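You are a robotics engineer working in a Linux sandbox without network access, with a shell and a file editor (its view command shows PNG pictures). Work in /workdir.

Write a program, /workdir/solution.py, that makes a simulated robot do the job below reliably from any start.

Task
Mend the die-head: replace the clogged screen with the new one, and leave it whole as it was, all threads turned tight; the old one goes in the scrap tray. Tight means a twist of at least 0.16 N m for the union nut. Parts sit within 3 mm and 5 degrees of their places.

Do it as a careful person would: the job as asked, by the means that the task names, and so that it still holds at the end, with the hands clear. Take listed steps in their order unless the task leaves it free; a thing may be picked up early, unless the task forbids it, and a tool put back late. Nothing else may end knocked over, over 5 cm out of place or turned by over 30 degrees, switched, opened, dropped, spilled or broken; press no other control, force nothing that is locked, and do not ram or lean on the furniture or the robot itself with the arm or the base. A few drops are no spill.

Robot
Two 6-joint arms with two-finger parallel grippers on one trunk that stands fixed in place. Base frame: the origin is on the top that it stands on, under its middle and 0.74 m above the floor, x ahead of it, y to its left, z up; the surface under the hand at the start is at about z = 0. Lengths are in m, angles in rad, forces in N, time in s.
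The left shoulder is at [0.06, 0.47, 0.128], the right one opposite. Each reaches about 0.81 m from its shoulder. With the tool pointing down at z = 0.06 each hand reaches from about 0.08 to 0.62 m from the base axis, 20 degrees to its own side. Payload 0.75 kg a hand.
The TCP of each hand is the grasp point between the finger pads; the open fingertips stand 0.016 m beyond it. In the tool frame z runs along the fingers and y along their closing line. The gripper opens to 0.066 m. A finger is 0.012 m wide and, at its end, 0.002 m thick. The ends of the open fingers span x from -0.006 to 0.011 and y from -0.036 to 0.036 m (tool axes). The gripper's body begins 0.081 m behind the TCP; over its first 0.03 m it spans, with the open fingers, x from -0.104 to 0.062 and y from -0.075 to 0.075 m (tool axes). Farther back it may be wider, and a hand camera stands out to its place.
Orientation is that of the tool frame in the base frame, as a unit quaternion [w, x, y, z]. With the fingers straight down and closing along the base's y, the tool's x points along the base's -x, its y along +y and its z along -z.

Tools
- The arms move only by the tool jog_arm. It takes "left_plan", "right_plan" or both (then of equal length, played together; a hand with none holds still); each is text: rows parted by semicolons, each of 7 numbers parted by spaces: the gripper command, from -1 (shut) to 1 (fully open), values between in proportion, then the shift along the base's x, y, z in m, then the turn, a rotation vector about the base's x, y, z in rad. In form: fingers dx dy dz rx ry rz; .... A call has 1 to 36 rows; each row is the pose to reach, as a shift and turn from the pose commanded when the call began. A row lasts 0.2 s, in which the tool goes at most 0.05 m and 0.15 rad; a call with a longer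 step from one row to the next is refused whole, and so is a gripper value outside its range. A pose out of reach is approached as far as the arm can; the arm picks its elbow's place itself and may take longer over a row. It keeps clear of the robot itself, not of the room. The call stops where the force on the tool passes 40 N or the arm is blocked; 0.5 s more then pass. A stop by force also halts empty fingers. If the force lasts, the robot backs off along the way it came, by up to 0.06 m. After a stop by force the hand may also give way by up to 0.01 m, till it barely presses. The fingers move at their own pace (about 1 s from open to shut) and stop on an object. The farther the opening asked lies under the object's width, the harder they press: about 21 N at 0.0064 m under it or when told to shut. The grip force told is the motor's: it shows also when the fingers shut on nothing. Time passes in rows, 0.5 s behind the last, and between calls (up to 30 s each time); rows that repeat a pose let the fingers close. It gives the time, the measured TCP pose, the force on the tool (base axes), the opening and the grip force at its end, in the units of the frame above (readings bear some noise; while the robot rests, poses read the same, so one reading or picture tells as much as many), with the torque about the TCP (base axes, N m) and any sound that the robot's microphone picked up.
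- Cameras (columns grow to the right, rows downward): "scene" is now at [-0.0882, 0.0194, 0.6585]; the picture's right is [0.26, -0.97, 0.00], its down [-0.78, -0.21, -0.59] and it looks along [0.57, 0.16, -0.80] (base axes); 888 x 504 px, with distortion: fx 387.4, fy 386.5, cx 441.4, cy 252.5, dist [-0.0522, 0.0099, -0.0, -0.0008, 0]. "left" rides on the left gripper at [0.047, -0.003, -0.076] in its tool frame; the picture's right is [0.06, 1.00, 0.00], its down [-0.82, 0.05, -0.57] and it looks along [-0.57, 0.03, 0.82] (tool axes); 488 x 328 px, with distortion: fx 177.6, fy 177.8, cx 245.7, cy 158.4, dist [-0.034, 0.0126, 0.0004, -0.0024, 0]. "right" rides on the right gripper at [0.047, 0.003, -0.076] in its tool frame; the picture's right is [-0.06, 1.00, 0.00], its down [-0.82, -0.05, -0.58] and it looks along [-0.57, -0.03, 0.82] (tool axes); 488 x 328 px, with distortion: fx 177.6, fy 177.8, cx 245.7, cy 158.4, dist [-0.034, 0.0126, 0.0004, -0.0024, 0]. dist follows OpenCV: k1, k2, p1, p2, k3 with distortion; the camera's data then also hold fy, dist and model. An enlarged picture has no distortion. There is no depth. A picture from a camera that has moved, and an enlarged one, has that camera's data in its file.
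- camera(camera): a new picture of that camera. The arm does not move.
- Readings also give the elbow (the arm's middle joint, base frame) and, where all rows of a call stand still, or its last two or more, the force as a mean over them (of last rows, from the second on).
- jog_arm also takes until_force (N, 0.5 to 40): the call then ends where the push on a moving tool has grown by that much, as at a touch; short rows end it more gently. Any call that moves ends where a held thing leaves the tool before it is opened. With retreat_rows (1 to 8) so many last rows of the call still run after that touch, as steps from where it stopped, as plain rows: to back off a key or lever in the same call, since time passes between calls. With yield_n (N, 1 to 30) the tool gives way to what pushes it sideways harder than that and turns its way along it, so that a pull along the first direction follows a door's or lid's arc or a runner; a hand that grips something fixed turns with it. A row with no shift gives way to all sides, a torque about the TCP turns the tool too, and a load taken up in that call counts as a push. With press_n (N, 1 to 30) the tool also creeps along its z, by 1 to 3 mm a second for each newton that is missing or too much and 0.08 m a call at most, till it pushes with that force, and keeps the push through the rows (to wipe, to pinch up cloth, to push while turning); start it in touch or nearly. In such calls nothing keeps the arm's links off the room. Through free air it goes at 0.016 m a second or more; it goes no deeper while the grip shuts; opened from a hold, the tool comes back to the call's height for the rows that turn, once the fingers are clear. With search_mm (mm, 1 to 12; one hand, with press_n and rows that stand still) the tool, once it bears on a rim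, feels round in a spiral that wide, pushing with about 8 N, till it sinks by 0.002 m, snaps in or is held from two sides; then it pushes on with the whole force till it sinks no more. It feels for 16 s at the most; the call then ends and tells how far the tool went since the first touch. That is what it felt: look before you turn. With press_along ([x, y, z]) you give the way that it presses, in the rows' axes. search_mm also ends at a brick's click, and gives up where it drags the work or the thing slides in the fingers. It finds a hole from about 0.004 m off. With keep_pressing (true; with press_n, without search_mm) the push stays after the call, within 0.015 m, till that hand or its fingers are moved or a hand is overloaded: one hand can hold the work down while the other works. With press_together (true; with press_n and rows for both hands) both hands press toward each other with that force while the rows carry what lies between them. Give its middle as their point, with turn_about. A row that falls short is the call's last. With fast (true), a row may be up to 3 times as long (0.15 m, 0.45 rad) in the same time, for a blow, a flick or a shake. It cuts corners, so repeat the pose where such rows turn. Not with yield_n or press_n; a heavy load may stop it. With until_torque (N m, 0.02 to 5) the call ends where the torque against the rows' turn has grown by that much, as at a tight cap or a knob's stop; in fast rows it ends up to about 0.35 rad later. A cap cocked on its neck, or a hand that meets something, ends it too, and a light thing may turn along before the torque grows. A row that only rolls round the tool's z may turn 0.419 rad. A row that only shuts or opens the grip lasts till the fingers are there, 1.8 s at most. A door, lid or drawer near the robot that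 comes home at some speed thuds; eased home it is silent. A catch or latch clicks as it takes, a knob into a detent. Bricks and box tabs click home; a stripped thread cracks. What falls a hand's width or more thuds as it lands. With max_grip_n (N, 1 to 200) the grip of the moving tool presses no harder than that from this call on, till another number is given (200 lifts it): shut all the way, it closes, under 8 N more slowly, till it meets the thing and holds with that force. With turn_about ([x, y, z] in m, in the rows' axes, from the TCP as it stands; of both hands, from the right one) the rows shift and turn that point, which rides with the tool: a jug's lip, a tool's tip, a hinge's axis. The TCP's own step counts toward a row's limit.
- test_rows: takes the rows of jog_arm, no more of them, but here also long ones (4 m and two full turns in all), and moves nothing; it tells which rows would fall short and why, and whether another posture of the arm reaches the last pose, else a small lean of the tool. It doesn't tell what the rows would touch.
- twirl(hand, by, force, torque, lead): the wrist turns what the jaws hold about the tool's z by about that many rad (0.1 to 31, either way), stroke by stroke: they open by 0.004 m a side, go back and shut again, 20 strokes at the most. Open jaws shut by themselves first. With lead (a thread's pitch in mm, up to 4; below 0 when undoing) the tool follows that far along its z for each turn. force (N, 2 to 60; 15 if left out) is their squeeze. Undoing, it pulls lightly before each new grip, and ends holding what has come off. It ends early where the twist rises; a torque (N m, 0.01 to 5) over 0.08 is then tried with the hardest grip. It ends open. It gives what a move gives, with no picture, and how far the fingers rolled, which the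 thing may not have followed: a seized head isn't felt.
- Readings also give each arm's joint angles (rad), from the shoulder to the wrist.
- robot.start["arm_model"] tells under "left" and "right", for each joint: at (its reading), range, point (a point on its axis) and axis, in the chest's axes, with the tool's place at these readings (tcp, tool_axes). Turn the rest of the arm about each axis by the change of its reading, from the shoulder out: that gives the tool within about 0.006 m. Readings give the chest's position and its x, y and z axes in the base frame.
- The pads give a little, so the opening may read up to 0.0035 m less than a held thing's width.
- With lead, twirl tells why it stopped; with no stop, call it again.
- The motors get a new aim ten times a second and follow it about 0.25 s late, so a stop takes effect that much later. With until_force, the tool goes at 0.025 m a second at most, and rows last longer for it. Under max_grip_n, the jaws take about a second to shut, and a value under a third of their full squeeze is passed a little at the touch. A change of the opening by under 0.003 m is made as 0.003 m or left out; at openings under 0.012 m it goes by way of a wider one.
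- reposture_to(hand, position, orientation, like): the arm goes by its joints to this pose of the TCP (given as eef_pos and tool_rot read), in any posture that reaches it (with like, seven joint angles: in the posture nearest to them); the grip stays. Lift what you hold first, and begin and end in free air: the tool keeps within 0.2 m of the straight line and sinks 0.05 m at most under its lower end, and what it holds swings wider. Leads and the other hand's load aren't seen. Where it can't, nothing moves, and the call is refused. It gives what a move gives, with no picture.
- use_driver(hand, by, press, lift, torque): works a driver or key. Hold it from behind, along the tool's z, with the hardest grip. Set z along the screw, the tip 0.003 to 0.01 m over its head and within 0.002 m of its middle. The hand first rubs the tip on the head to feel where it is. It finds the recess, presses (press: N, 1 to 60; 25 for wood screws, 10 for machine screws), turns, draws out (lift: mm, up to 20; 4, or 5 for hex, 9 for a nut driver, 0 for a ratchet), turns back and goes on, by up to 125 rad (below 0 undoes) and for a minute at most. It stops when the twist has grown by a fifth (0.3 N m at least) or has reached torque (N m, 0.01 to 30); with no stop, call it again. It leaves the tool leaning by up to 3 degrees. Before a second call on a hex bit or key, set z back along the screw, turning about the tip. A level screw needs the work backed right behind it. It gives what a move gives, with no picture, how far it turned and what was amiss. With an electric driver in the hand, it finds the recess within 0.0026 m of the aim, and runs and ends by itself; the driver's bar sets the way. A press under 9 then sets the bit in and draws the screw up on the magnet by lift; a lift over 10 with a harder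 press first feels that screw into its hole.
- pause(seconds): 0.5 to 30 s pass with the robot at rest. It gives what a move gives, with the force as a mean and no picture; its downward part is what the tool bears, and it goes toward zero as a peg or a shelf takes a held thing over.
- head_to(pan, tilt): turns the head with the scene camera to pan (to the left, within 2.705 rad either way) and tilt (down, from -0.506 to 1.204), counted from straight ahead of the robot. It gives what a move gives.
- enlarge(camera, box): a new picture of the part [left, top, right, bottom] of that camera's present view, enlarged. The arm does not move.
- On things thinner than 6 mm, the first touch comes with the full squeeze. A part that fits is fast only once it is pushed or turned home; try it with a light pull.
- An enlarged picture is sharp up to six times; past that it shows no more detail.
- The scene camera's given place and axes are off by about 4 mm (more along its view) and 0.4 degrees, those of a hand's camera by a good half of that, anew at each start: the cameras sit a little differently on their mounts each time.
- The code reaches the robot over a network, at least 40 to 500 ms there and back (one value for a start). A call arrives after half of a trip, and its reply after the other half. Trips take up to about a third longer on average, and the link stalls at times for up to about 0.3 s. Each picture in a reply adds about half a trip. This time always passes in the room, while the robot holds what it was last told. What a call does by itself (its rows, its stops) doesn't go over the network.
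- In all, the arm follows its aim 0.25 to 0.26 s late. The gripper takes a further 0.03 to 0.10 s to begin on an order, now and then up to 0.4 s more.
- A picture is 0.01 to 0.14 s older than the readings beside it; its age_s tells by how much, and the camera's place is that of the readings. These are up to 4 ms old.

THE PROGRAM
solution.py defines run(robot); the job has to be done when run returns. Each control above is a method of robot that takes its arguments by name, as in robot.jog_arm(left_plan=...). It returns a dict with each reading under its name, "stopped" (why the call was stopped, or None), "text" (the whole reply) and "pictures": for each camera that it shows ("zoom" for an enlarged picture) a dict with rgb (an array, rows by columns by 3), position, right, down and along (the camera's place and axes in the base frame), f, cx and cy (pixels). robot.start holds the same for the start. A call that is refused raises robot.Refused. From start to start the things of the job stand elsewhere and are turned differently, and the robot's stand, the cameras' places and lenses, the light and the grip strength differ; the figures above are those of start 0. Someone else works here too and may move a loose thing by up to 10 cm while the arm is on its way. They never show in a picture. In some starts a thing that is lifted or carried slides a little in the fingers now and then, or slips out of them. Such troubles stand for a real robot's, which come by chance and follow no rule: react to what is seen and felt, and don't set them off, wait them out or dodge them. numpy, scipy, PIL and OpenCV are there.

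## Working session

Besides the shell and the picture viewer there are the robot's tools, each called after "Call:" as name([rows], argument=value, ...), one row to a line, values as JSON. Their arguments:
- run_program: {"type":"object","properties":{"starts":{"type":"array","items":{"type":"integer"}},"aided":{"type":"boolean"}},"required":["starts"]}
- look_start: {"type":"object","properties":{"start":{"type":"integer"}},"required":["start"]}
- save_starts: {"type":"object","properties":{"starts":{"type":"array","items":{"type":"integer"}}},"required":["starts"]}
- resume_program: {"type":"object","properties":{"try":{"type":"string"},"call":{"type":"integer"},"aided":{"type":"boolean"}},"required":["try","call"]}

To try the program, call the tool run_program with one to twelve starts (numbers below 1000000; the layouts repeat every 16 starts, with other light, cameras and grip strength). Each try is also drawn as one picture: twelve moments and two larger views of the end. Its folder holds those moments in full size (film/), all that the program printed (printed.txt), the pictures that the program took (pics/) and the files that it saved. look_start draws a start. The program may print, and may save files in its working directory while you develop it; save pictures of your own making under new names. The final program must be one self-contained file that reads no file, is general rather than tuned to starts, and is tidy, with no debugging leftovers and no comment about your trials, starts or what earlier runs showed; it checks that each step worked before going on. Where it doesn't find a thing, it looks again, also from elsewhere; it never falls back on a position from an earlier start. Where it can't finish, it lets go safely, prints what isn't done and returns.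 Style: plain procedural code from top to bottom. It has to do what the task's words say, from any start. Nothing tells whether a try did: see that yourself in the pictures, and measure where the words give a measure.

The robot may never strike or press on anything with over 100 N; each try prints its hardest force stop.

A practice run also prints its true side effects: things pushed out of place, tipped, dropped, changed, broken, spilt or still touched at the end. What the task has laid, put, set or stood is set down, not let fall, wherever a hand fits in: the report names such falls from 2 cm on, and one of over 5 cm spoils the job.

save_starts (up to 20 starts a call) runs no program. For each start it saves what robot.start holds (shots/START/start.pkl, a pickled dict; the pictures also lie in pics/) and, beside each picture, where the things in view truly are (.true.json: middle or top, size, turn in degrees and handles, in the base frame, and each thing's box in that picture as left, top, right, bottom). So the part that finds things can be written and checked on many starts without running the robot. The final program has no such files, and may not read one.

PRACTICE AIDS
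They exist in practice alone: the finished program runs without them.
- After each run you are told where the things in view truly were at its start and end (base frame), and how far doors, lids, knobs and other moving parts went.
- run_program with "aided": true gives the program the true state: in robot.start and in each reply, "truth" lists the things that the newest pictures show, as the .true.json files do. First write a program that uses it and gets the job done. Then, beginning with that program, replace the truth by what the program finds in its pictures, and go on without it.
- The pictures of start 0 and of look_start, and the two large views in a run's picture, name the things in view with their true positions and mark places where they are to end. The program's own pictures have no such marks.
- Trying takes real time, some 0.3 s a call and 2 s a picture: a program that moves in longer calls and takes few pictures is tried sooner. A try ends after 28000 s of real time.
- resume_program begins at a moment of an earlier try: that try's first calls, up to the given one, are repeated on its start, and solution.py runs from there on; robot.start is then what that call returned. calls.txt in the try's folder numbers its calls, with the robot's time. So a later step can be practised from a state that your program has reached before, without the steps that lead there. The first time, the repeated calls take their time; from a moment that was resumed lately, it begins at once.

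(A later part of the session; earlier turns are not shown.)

View /workdir/my/a.png

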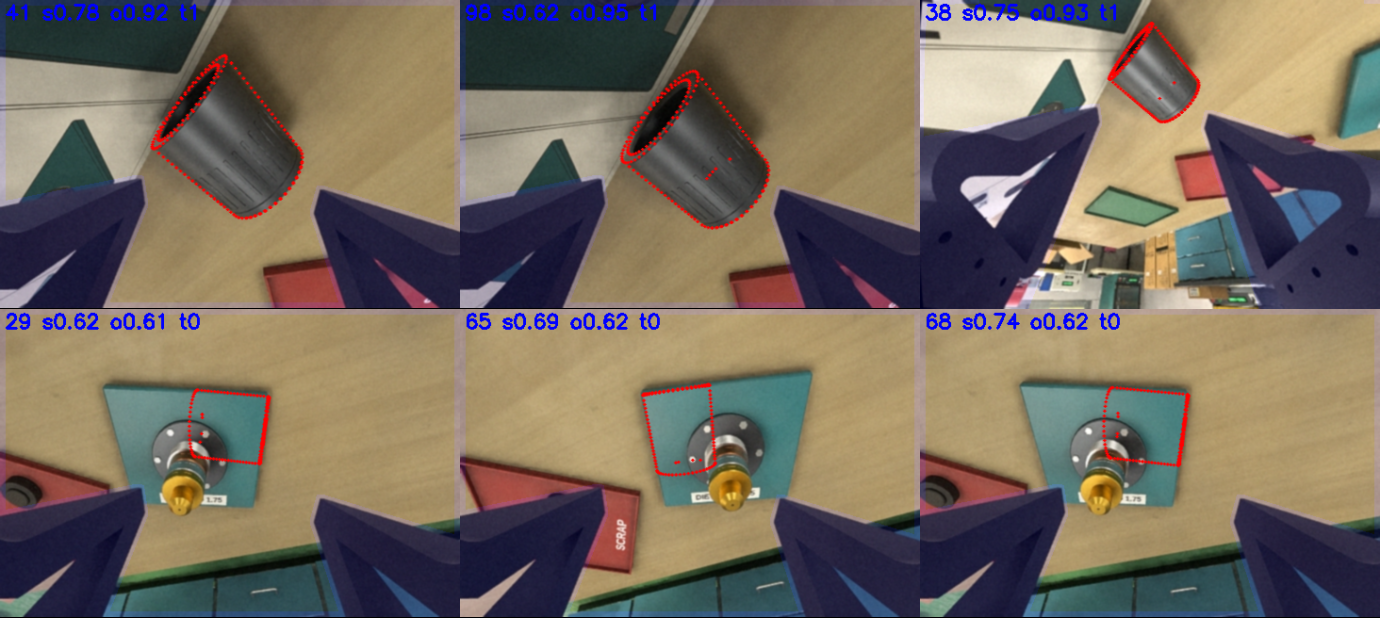

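```bash
cd /workdir && wc -l src/*.py && cat src/g_sight.py
```

```text
   72 src/a_head.py
  102 src/b_kin.py
  105 src/c_move.py
   48 src/d_view.py
  202 src/e_fit.py
  118 src/f_bench.py
  137 src/g_scene.py
  147 src/g_sight.py
  237 src/h_plan.py
  305 src/i_handle.py
   91 src/j_thread.py
  136 src/k_main.py
 1700 total
# ---------------------------------------------------------------- looking with a hand's camera

def look(arm, box=CLOSE_UP):
    """A view in the tool frame."""
    if box is None:
        picture = arm.robot.camera(camera=arm.hand)["pictures"][arm.hand]
    else:
        picture = arm.robot.enlarge(camera=arm.hand, box=box)["pictures"]["zoom"]
    dev_look(arm, picture)  # DEV
    return make_view(picture, arm.eye, arm.eye_axes)


def past_the_hand(arm, view):
    """The view in the base frame, with the fingers and what they hold masked out."""
    bodies = [rims(arm.held.shape, arm.hold)] if arm.held else []
    for side in (-1, 1):
        rays = finger_corners(arm, side) - view.eye
        rays /= rays @ view.axes[:, 2:]
        rays[[0, -1]] += 8 * (rays[[0, -1]] - rays[[1, -2]])
        bodies.append(view.eye + rays)
    view = without(view, bodies)
    view.eye, view.axes = from_tool(arm, (view.eye, view.axes))
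    return view


def sight_fingers(arm):
    """Find where the camera truly sits from the fingers in its picture, against another background if need be."""
    rows, (place, axes) = finger_outline(arm), tool_pose(arm)
    guesses = [(np.array([x, y, 0]), LEVEL) for x in (-0.005, 0, 0.005) for y in (-0.005, 0, 0.005)]
    for next_roll in (0.8, -0.8, 0):
        pose, support = best_fit(look(arm), lambda eye: rows, guesses, [0.01] * 3 + [1e-5] * 3, 0.08)
        dbg("fingers", arm.hand, pose[0] * 1000, round(support, 2))  # DEV
        if support > 0.6:
            arm.eye = arm.eye - pose[0]
            return
        move(arm, [(place, turn(next_roll * UP) @ axes)])


def level_by(arm, pose, height):
    """Correct the hand's tilt and height by a thing that stands flat at a known height. Gives the thing's pose."""
    seen, waist = to_tool(arm, pose), turn(heading_to(arm, arm.read_place) * UP)
    arm.twist = turn_between(turn(righting(pose[1][:, 2]) @ waist) @ turn(arm.twist), LEVEL)
    arm.rise += height - from_tool(arm, seen)[0][2]
    arm.doubt = max(0.005, arm.doubt / 3)
    return from_tool(arm, seen)


def sight_slab(bench, arm, view, slab, radius=0.015):
    """Find the stand or a tray near where it was last seen. Tells whether it was there."""
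    view = past_the_parts(bench, past_the_hand(arm, view))
    places = [slab.place, *likely_places(view, slab.outline, (slab.place, slab.axes), radius, 0.004, 3)]
    slack = [0.02, 0.02, 0.005, arm.doubt, arm.doubt, 0.1]
    pose, support = best_fit(view, slab.outline, [(place, slab.axes) for place in places], slack, 0.06)
    if support < 0.65:
        dbg("no slab", slab.name, support)  # DEV
        return False
    note_slab(bench, slab, *level_by(arm, pose, 0))
    dbg("  slab", slab.name, slab.place * 1000, "rise %.1f" % (arm.rise * 1000), np.degrees(arm.twist), round(support, 2))  # DEV
    return True


def has_tint(bench, view, part, pose):
    """Whether what is seen at a pose is tinted like this part, or nearly, and not teal like the stand."""
    cover = cv2.fillConvexPoly(np.zeros_like(view.usable), hull_of(view, rims(part.shape, pose)), 1) & view.usable
    if not cover.any():
        return False
    red, green, blue = np.log(view.rgb[cover > 0] + 8).T
    light = np.log(np.percentile(view.rgb[view.usable > 0].max(1), 75) + 8)
    tint = np.array([np.percentile(red - blue, 70), np.median(green) - light])
    nearest = min(norm(tint - other.tint) for other in bench.parts)
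    return norm(tint - part.tint) < nearest + 0.3 and np.mean(green - red > 0.25) < 0.12


def likeliest(bench, view, part, fits):
    """The fit that is most likely this part, and its worth. It should be well borne out, where the part
    can rest, unlike what is around it, and of the part's tint. The part's own seat is likelier than elsewhere."""
    best, most = None, 0.0
    for pose, support in sorted(fits, key=lambda fit: -fit[1]):
        if support > max(0.35, 0.75 * most) and can_rest(bench, part, pose):
            worth = support * stands_out(view, rims(part.shape, pose)) ** 0.7
            worth *= 1 if has_tint(bench, view, part, pose) else 0.75
            worth *= 1 + 0.35 * np.clip(2 - norm(pose[0] - seat_of(bench, part)) / 0.003, 0, 1)
            if worth > 1.05 * most:
                best, most = pose, worth
    return best, most


def rummage(bench, view, part, about, steps):
    """The best fit of a part that rests near a place, tilted any way, tried in so many steps to a half turn."""
    tilts = [tilt * spokes(max(1, round(2 * steps * np.sin(tilt)))) for tilt in np.linspace(0, np.pi, steps + 1)]
    fits = []
    for axes in turn(np.vstack(tilts)):
        foot = about - part.shape.waist * axes[:, 2] * [1, 1, 0] + sink(part.shape, axes) * UP
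        for place in likely_places(view, part.outline, (foot, axes), 0.02, 0.002, 2):
            fits.append(fit_outline(view, part.outline, (place, axes), [0.003] * 3 + [0.1, 0.1, 1e-4], 0.025))
    pose, support = likeliest(bench, view, part, fits)  # DEV
    dbg("rummage", part.name, about * 1000, pose and (pose[0] * 1000, np.round(pose[1][:, 2] * 100)), round(support, 2))  # DEV
    return pose, support  # DEV
    return likeliest(bench, view, part, fits)


def note_part(bench, arm, part, pose):
    """Note where a part is. One that rests on the table shows how high the hand truly is, and upright how it is tilted."""
    lowest = min(rims(part.shape, pose), key=lambda point: point[2])
    float_height = lowest[2] - ground(bench, pose[0] if is_upright(part.axes) else lowest)
    if part.mounted or abs(float_height) > 0.01 + 0.1 * arm.doubt:
        part.place, part.axes = pose
    elif is_upright(part.axes):
        part.place, part.axes = level_by(arm, pose, ground(bench, pose[0]))
    else:
        arm.rise -= float_height
        part.place, part.axes = pose[0] - float_height * UP, pose[1]


def sight_part(bench, arm, view, part, radius=0.01):
    """Find a part near where it was last seen, and standing as it did. Tells whether it was there."""
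    if part.mounted and not sight_slab(bench, arm, view, bench.stand, radius):
        return False
    view, flat = past_the_hand(arm, view), is_upright(part.axes) and not part.mounted
    if part.mounted and is_upright(part.axes):
        guesses = [(part.place + lift * UP, LEVEL) for lift in (0, -0.002, 0.002, 0.005)]
    else:
        guesses = [(place, part.axes) for place in likely_places(view, part.outline, (part.place, part.axes), radius, 0.0015, 8)]
    slack = [0.005] * 3 + [arm.doubt if flat else 0.03] * 2 + [1e-4]
    pose, worth = likeliest(bench, view, part, [fit_outline(view, part.outline, guess, slack, 0.02) for guess in guesses])
    if worth < 0.22 or (worth < 0.38 and norm(pose[0] - part.place) > 0.01):
        dbg("no part", part.name, worth)  # DEV
        return False
    note_part(bench, arm, part, pose)
    dbg("  part", part.name, part.place * 1000, np.degrees(part.axes[:2, 2]), "rise %.1f" % (arm.rise * 1000), np.degrees(arm.twist), round(worth, 2))  # DEV
    return True


def sight_held(arm, view):
    """Find how the held part sits between the fingers, in which it may have slid or swung."""
    foot, axes = arm.hold
    for swings, slides, enough in (((0, -0.1, 0.1), (0, 0.004), 0.55), (np.arange(-0.9, 1, 0.1), (0, 0.004, 0.008, 0.012), 0.35)):
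        guesses = [(PINCH + turn([0, swing, 0]) @ (foot - PINCH - slide * axes[:, 2]), turn([0, swing, 0]) @ axes)
                   for swing in swings for slide in slides]
        pose, support = best_fit(view, arm.held.outline, guesses, [0.005] * 3 + [0.06, 0.06, 1e-4], 0.025)
        dbg("  held", pose[0] * 1000, np.degrees(pose[1][:2, 2]), round(support, 2), arm.opening)  # DEV
        if support > enough:
            arm.hold = pose
            return
    raise Mishap(f"the {arm.held.name} is not seen in the hand")
```

```bash
cd /workdir && cat src/i_handle.py src/k_main.py
```

```text
# ---------------------------------------------------------------- handling the parts

def travel(bench, arm, goal):
    move(arm, plan_route(bench, arm, goal), free=True)
    if norm(tool_pose(arm)[0] - goal[0]) > 0.025:
        raise Mishap(f"the {arm.hand} hand does not get where it is sent")


def at_rest(arm):
    return norm(tool_pose(arm)[0] - rest_pose(arm)[0]) < 0.03


def withdraw(bench, but=None):
    """Take the arms out of the way and out of the scene camera's view."""
    for arm in bench.arms:
        if arm is not but and not at_rest(arm):
            travel(bench, arm, rest_pose(arm))


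def shift_up(arm, by, step):
    place, axes = tool_pose(arm)
    move(arm, [(place + by * UP, axes)], step)


def relax(arm):
    """Stop pressing, pulling and twisting, and leave the weight of what is held to what it stands on."""
    arm.load = 0.0
    send(arm, line(arm.order, idle_order(arm), 0.01))


def open_for(arm, shape):
    set_fingers(arm, 2 * shape.radius + 0.016)


def grips(arm, width):
    return abs(arm.opening + 0.001 - width) < 0.003


def let_go(arm):
    part, arm.held = arm.held, None
    part.place, part.axes = from_tool(arm, arm.hold)[0], LEVEL
    relax(arm)
    open_for(arm, part.shape)
    shift_up(arm, part.shape.height - part.shape.grip_height + 0.008, 0.008)


def sight_closely(bench, arm, part):
    if not sight_part(bench, arm, look(arm), part) and not sight_part(bench, arm, look(arm, None), part):
        raise Mishap(f"the {part.name} is lost from sight")


def aim_at(bench, arm, part, pose, within):
    """Bring the hand to a pose that goes by the part's place, looking at the part anew after each move."""
    for tries in range(6):
        settle(arm, *pose(), 0.8 * within)
        sight_closely(bench, arm, part)
        miss = pose()[0] - tool_pose(arm)[0]
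        dbg("  aim", miss * 1000)  # DEV
        if norm(miss * [1, 1, 0.7]) < within * (1 + tries / 4):
            return
    raise Mishap(f"the hand does not get to the {part.name}")


def hover_over(bench, arm, part, lean, roll):
    """Bring the open hand over a part and find it there."""
    withdraw(bench, but=arm)
    open_for(arm, part.shape)
    for _ in range(3):
        expected = part.place
        travel(bench, arm, grip_pose(arm, summit(part) + HOVER * UP, lean, roll))
        view = look(arm, None)
        if not sight_part(bench, arm, view, part, 0.045) and not sight_part(bench, arm, view, part, 0.12):
            break
        if norm(part.place - expected) < 0.03:
            for slab in bench.slabs:
                if not part.mounted and abs(beyond_edge(slab, part.place)) < 0.06:
                    sight_slab(bench, arm, view, slab, 0.025)
            return
    raise Mishap(f"the {part.name} is not where it was")


def shut_on(arm, part, width):
    arm.held, arm.hold = part, to_tool(arm, (part.place, part.axes))
    set_fingers(arm, 0)
    st(arm, "shut"), tr(part.name)  # DEV
    if not grips(arm, width):
        raise Mishap(f"the {part.name} is badly gripped")
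    arm.load = part.shape.weight


def take(bench, arm, part, lean, roll):
    """Grip a part that stands upright."""
    hover_over(bench, arm, part, lean, roll)
    eases, rolls = ease_of_taking(bench, arm, part)
    if eases[LEANS == lean][0] < min(0.005, eases.max() - 0.005):
        raise Mishap(f"the {part.name} has to be taken another way")
    roll = rolls[LEANS == lean][0]
    aim_at(bench, arm, part, lambda: grip_pose(arm, summit(part) + 0.006 * UP, lean, roll), 0.0025)
    aim_at(bench, arm, part, lambda: grip_pose(arm, pinch_spot(bench, arm, part, lean, roll), lean, roll), 0.0012)
    shut_on(arm, part, part.shape.grip_width)


def take_fallen(bench, part):
    """Grip a part that leans, lies or stands on its head, so that it can be turned up. Gives the arm."""
    arm, axes = grip_for_fallen(bench, part)
    withdraw(bench, but=arm)
    open_for(arm, part.shape)
    travel(bench, arm, (summit(part) + HOVER * UP - axes @ PINCH, axes))
    aim_at(bench, arm, part, lambda: (summit(part) + 0.006 * UP - axes @ PINCH, axes), 0.0025)
    aim_at(bench, arm, part, lambda: waist_pose(part, axes), 0.0015)
    shut_on(arm, part, 2 * part.shape.radius)
    return arm


def off_axis(bench, arm):
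    """Where the held part's foot is from the middle of the stand."""
    view = look(arm)
    sight_held(arm, view)
    if not sight_slab(bench, arm, view, bench.stand) and not sight_slab(bench, arm, look(arm, None), bench.stand, 0.04):
        raise Mishap("the die-head is not where it was")
    dbg("  off axis", (from_tool(arm, arm.hold)[0] - bench.stand.place) * 1000, np.degrees(from_tool(arm, arm.hold)[1][:2, 2])), tr(arm.held.name, "stand")  # DEV
    return from_tool(arm, arm.hold)[0] - bench.stand.place


def hold_on_axis(bench, arm, height, within):
    """Bring the held part's foot to a height on the stand's axis."""
    for tries in range(7):
        settle(arm, *carry_pose(arm, bench.stand.place + height * UP), 0.8 * within)
        if norm((off_axis(bench, arm) - height * UP) * [1, 1, 0.3]) < within * (1 + tries / 6):
            return
    raise Mishap(f"the {arm.held.name} cannot be lined up")


def lift(bench, arm):
    """Lift the held part clear of where it stood."""
    part = arm.held
    if part.mounted:
        for _ in range(2):
            shift_up(arm, 0.008, 0.002)
            if off_axis(bench, arm)[2] > part.place[2] + 0.002:
                break
        else:
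            part.stuck = True
            raise Mishap(f"the {part.name} does not come off")
        for height in np.arange(0.025, part.shape.overlap, 0.025):
            hold_on_axis(bench, arm, part.seat + height, 0.002)
        move(arm, [carry_pose(arm, seat_of(bench, part) + (part.shape.overlap + 0.018) * UP)], 0.006)
        part.mounted = False
    else:
        shift_up(arm, 0.026, 0.006)
    sight_held(arm, look(arm))


def touch_down(arm):
    """Lower the hand until it stays behind its aim: what it holds then stands."""
    least_lag = np.inf
    for _ in range(40):
        lag = arm.read_place[2] - arm.order[0][2]
        dbg("  down %.1f" % (lag * 1000), from_tool(arm, arm.hold)[0] * 1000, arm.reply[arm.hand + "_contact_force"])  # DEV
        if lag > least_lag + 0.0025:
            break
        least_lag = min(lag, least_lag + 0.0003)
        send(arm, line(arm.order, (arm.order[0] - 0.003 * UP, arm.order[1]), 0.002))


def set_down(bench, arm, spot, roll=0.0):
    """Stand the held part on the table or in the scrap tray."""
    part, in_tray = arm.held, (spot - bench.scrap.place) @ bench.scrap.axes
    travel(bench, arm, carry_pose(arm, spot + 0.026 * UP, roll))
    sight_held(arm, look(arm))
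    if beyond_edge(bench.scrap, spot) < 0:
        if not sight_slab(bench, arm, look(arm, None), bench.scrap, 0.04):
            raise Mishap("the scrap tray is not where it was")
        spot = bench.scrap.place + bench.scrap.axes @ in_tray
    move(arm, [carry_pose(arm, spot + height * UP, roll) for height in (0.02, 0.004)], 0.005)
    touch_down(arm)
    part.astray = from_tool(arm, arm.hold)[1][2, 2] < np.cos(0.25)
    let_go(arm)
    if not part.astray:
        sight_closely(bench, arm, part)
    tr(part.name)  # DEV
    shift_up(arm, 0.02, 0.01)


def mount(bench, arm):
    """Put the held part in its place on the stand."""
    part = arm.held
    entry = part.seat + part.shape.overlap
    travel(bench, arm, carry_pose(arm, bench.stand.place + (entry + 0.018) * UP))
    off_axis(bench, arm)
    hold_on_axis(bench, arm, entry + 0.012, 0.0025)
    hold_on_axis(bench, arm, entry + 0.004, 0.0009)
    part.mounted = True
    for height in np.arange(entry - 0.017, part.seat + 0.005, -0.021):
        hold_on_axis(bench, arm, height, 0.0012)
    move(arm, [carry_pose(arm, seat_of(bench, part) - 0.003 * UP)], 0.002)
    if off_axis(bench, arm)[2] > part.seat + 0.001:
        touch_down(arm)
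    let_go(arm)
    sight_closely(bench, arm, part)
    tr(part.name, "stand")  # DEV
    if not is_seated(bench, part):
        raise Mishap(f"the {part.name} does not sit in its place")
    shift_up(arm, 0.02, 0.01)


# ---------------------------------------------------------------- finding a part again

def look_down_on(bench, target, height, box):
    """Point an open hand at a place from a height, leaning a little if it can. Gives the arm, if one gets there, and its view."""
    posts, ways = posts_on(bench), []
    for arm, lean in product(sorted(bench.arms, key=at_rest), (0.25, 0.1, 0.4, 0.55, 0, -0.2, -0.4)):
        place, axes = grip_pose(arm, target, lean)
        ways.append((arm, (place + (height - target[2]) * axes[:, 2] / axes[2, 2], axes)))
    arm, pose = max(ways, key=lambda way: min(room(way[0], posts, way[1]), 0.02))
    if room(arm, posts, pose) < 0.005:
        return None, None
    withdraw(bench, but=arm)
    set_fingers(arm, FULL_OPENING)
    travel(bench, arm, pose)
    view = look(arm, box)
    if beyond_edge(bench.stand, target) < 0.03:
        sight_slab(bench, arm, view, bench.stand, 0.03)
    return arm, view


def look_closer(bench, part, pose, height, enough):
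    """See from close by whether a part lies at a pose, and how. Near the stand, the hand keeps its height."""
    middle, heights = waist_of(part.shape, pose), rims(part.shape, pose)[:, 2]
    if norm((middle - bench.stand.place)[:2]) > 0.08:
        height = max(heights.max(), part.shape.height, 2 * part.shape.radius) + MARGIN
    arm, view = look_down_on(bench, middle, height, CLOSE_UP)
    if arm is None:
        return False
    pose, worth = rummage(bench, past_the_hand(arm, view), part, np.r_[middle[:2], max(0, heights.min())], 12)
    if worth > enough:
        part.place, part.axes = pose
        part.mounted, part.astray = norm((summit(part) - bench.stand.place)[:2]) < 0.02, False
        sight_part(bench, arm, view, part)
    return worth > enough


def inspect(bench, part, about, enough):
    """Look for a part from above a place, and follow up the best leads. Tells whether it was there."""
    at_stand = norm((about - bench.stand.place)[:2]) < 0.09
    seats = np.arange(part.seat, part.seat + part.shape.overlap + 0.004, 0.018) if at_stand else []
    height = max(seats, default=0) + max(part.shape.height, 2 * part.shape.radius) + HOVER
    arm, view = look_down_on(bench, np.r_[about[:2], part.shape.waist], height, None)
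    if arm is None:
        return False
    view = past_the_hand(arm, view)
    free_view = past_the_parts(bench, view)
    places = blobs(free_view, part.shape.radius, np.r_[about[:2], part.shape.radius], 0.1, 4)
    leads = [rummage(bench, free_view, part, np.r_[place[:2], ground(bench, place)], 6) for place in places]
    leads += [rummage(bench, view, part, bench.stand.place + seat * UP, 6) for seat in seats]
    leads.sort(key=lambda lead: -lead[1])
    return any(look_closer(bench, part, pose, height, enough) for pose, worth in leads[:3] if worth > 0.6 * enough)


def places_to_search(bench, last):
    """Where to look for a part, and how sure to be of it: where it was, where the table has changed, then all around."""
    yield last, 0.6
    withdraw(bench)
    changed = sorted(changes(bench), key=lambda place: norm(place - last))[:6]
    yield from ((place, 0.6) for place in changed)
    around = last + np.vstack([0.04 * spokes(3), 0.14 * spokes(6), 0.26 * spokes(12)])
    yield from ((place, 0.47) for place in [last, *changed, *around[inland(bench, around) > 0]])


def find_again(bench, part):
    """Find a part that has been moved or has fallen."""
    last = part.place * [1, 1, 0]
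    part.place, part.mounted, part.astray = None, False, True
    try:
        if not any(inspect(bench, part, about, enough) for about, enough in places_to_search(bench, last)):
            raise Trouble(f"the {part.name} cannot be found")
    finally:
        if part.place is None:
            part.place = last


def bring(bench, part, spots):
    """Bring a part to one of the spots that a function gives: stood up first and passed from arm to arm if need be."""
    bench.current = part
    for _ in range(10):
        if part.astray:
            find_again(bench, part)
        if not is_upright(part.axes):
            arm = take_fallen(bench, part)
            lift(bench, arm)
            set_down(bench, arm, *nearest_spot(bench, arm))
            continue
        way = choose_way(bench, part, spots(bench, part))
        take(bench, way.arm, part, way.lean, way.roll)
        lift(bench, way.arm)
        dev_drop(bench, way.arm)  # DEV
        if way.direct and spots is seat_spots:
            mount(bench, way.arm)
        else:
            set_down(bench, way.arm, way.spot)
        if way.direct and not part.astray:
            return
    raise Trouble(f"the {part.name} cannot be brought to its place")


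# ---------------------------------------------------------------- the job

def look_over_bench(bench):
    """Find the stand and the trays, with the head turned another way where one view does not do."""
    for pan, tilt in ((0, 1.15), (0.25, 1.05), (-0.25, 1.05), (0, 0.85)):
        bench.robot.head_to(pan=pan, tilt=tilt)
        view = scene_view(bench.robot)
        if survey(bench, view):
            if bench.first_view is None:
                bench.first_view, bench.gaze = view, {"pan": pan, "tilt": tilt}
            return True
    return False


def get_ready(bench):
    """Take the arms aside, check the hands' cameras and find the things."""
    for arm in bench.arms:
        move(arm, arc(arm, tool_pose(arm), rest_pose(arm)))
        anchor(arm)
        sight_fingers(arm)
    if not look_over_bench(bench):
        raise Trouble("the die-head and the trays cannot be found")
    if not spot_part(bench, bench.new, bench.spares.place, 0.12):
        bench.new.place, bench.new.astray = bench.spares.place, True


def free_hands(bench):
    """Leave what a hand still holds where it stands safely, and take the arms away."""
    for arm in bench.arms:
        if arm.held and arm.load:
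            if not arm.held.mounted:
                spot, roll = nearest_spot(bench, arm)
                travel(bench, arm, carry_pose(arm, spot + 0.03 * UP, roll))
            shift_up(arm, -0.003, 0.002)
            touch_down(arm)
        if arm.held:
            arm.held.astray = True
            let_go(arm)
        if not at_rest(arm):
            relax(arm)
            set_fingers(arm, FULL_OPENING)
            shift_up(arm, 0.04, 0.008)
            move(arm, plan_route(bench, arm, rest_pose(arm)))
            anchor(arm)


def recover(bench):
    """Clear the hands and find the part that was being worked on, and what it may have knocked off the stand."""
    free_hands(bench)
    look_over_bench(bench)
    suspects = [bench.current]
    if beyond_edge(bench.stand, bench.current.place) < 0:
        suspects += [part for part in reversed(bench.parts) if part.mounted and part is not bench.current]
    for part in suspects:
        find_again(bench, part)
        if part.mounted:
            break


def fetch_new_screen(bench):
    """Fetch the new screen."""
    bring(bench, bench.new, parking_spots)


def take_apart(bench):
    """Take off the union nut, the strand die and the breaker plate."""
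    if bench.nut.stuck and is_seated(bench, bench.nut):
        unscrew(bench)
    for part in (bench.nut, bench.die, bench.plate):
        if part.astray or beyond_edge(bench.stand, part.place) < 0.03 or not is_upright(part.axes):
            bring(bench, part, parking_spots)


def scrap_old_screen(bench):
    """Put the clogged screen in the scrap tray."""
    bring(bench, bench.old, scrap_spots)


def put_together(bench):
    """Put on the new screen, the breaker plate, the strand die and the union nut."""
    for part in (bench.new, bench.plate, bench.die, bench.nut):
        if not is_seated(bench, part):
            bring(bench, part, seat_spots)


def tighten(bench):
    """Tighten the union nut."""
    put_together(bench)
    screw_down(bench)


def check_result(bench):
    """Take the hands away and see that the clogged screen lies in the scrap tray."""
    withdraw(bench)
    look_over_bench(bench)
    if not spot_part(bench, bench.old, bench.scrap.place, 0.12) or beyond_edge(bench.scrap, bench.old.place) > -0.015:
        find_again(bench, bench.old)
        if beyond_edge(bench.scrap, bench.old.place) > -0.015:
            scrap_old_screen(bench)
        withdraw(bench)


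def persist(bench, step):
    """Carry out a step, and again after each mishap."""
    for tries in range(12):
        try:
            tries += dev_recovering()  # DEV
            dev_step(bench, step.__name__, tries)  # DEV
            if tries and bench.current:
                recover(bench)
            return step(bench)
        except (Mishap, bench.robot.Refused) as mishap:
            print(f"Mishap: {mishap}")
            dbg("MISHAP", mishap), tr(bench.current.name if bench.current else "")  # DEV
    raise Trouble("it went wrong too often")


def give_up(bench, trouble, steps):
    print(f"Stopped, because {trouble}. Not done:", *(step.__doc__ for step in steps))
    for _ in range(3):
        try:
            return free_hands(bench)
        except (Mishap, Trouble, bench.robot.Refused) as mishap:
            print(f"Mishap while letting go: {mishap}")


def run(robot):
    bench = make_bench(robot)
    steps = [get_ready, fetch_new_screen, take_apart, scrap_old_screen, put_together, tighten, check_result]
    steps = dev_resume(bench, steps)  # DEV
    for index, step in enumerate(steps):
        try:
            persist(bench, step)
        except Trouble as trouble:
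            return give_up(bench, trouble, steps[index:])
    print("The new screen is in, the union nut is tight, and the clogged screen is in the scrap tray.")
```

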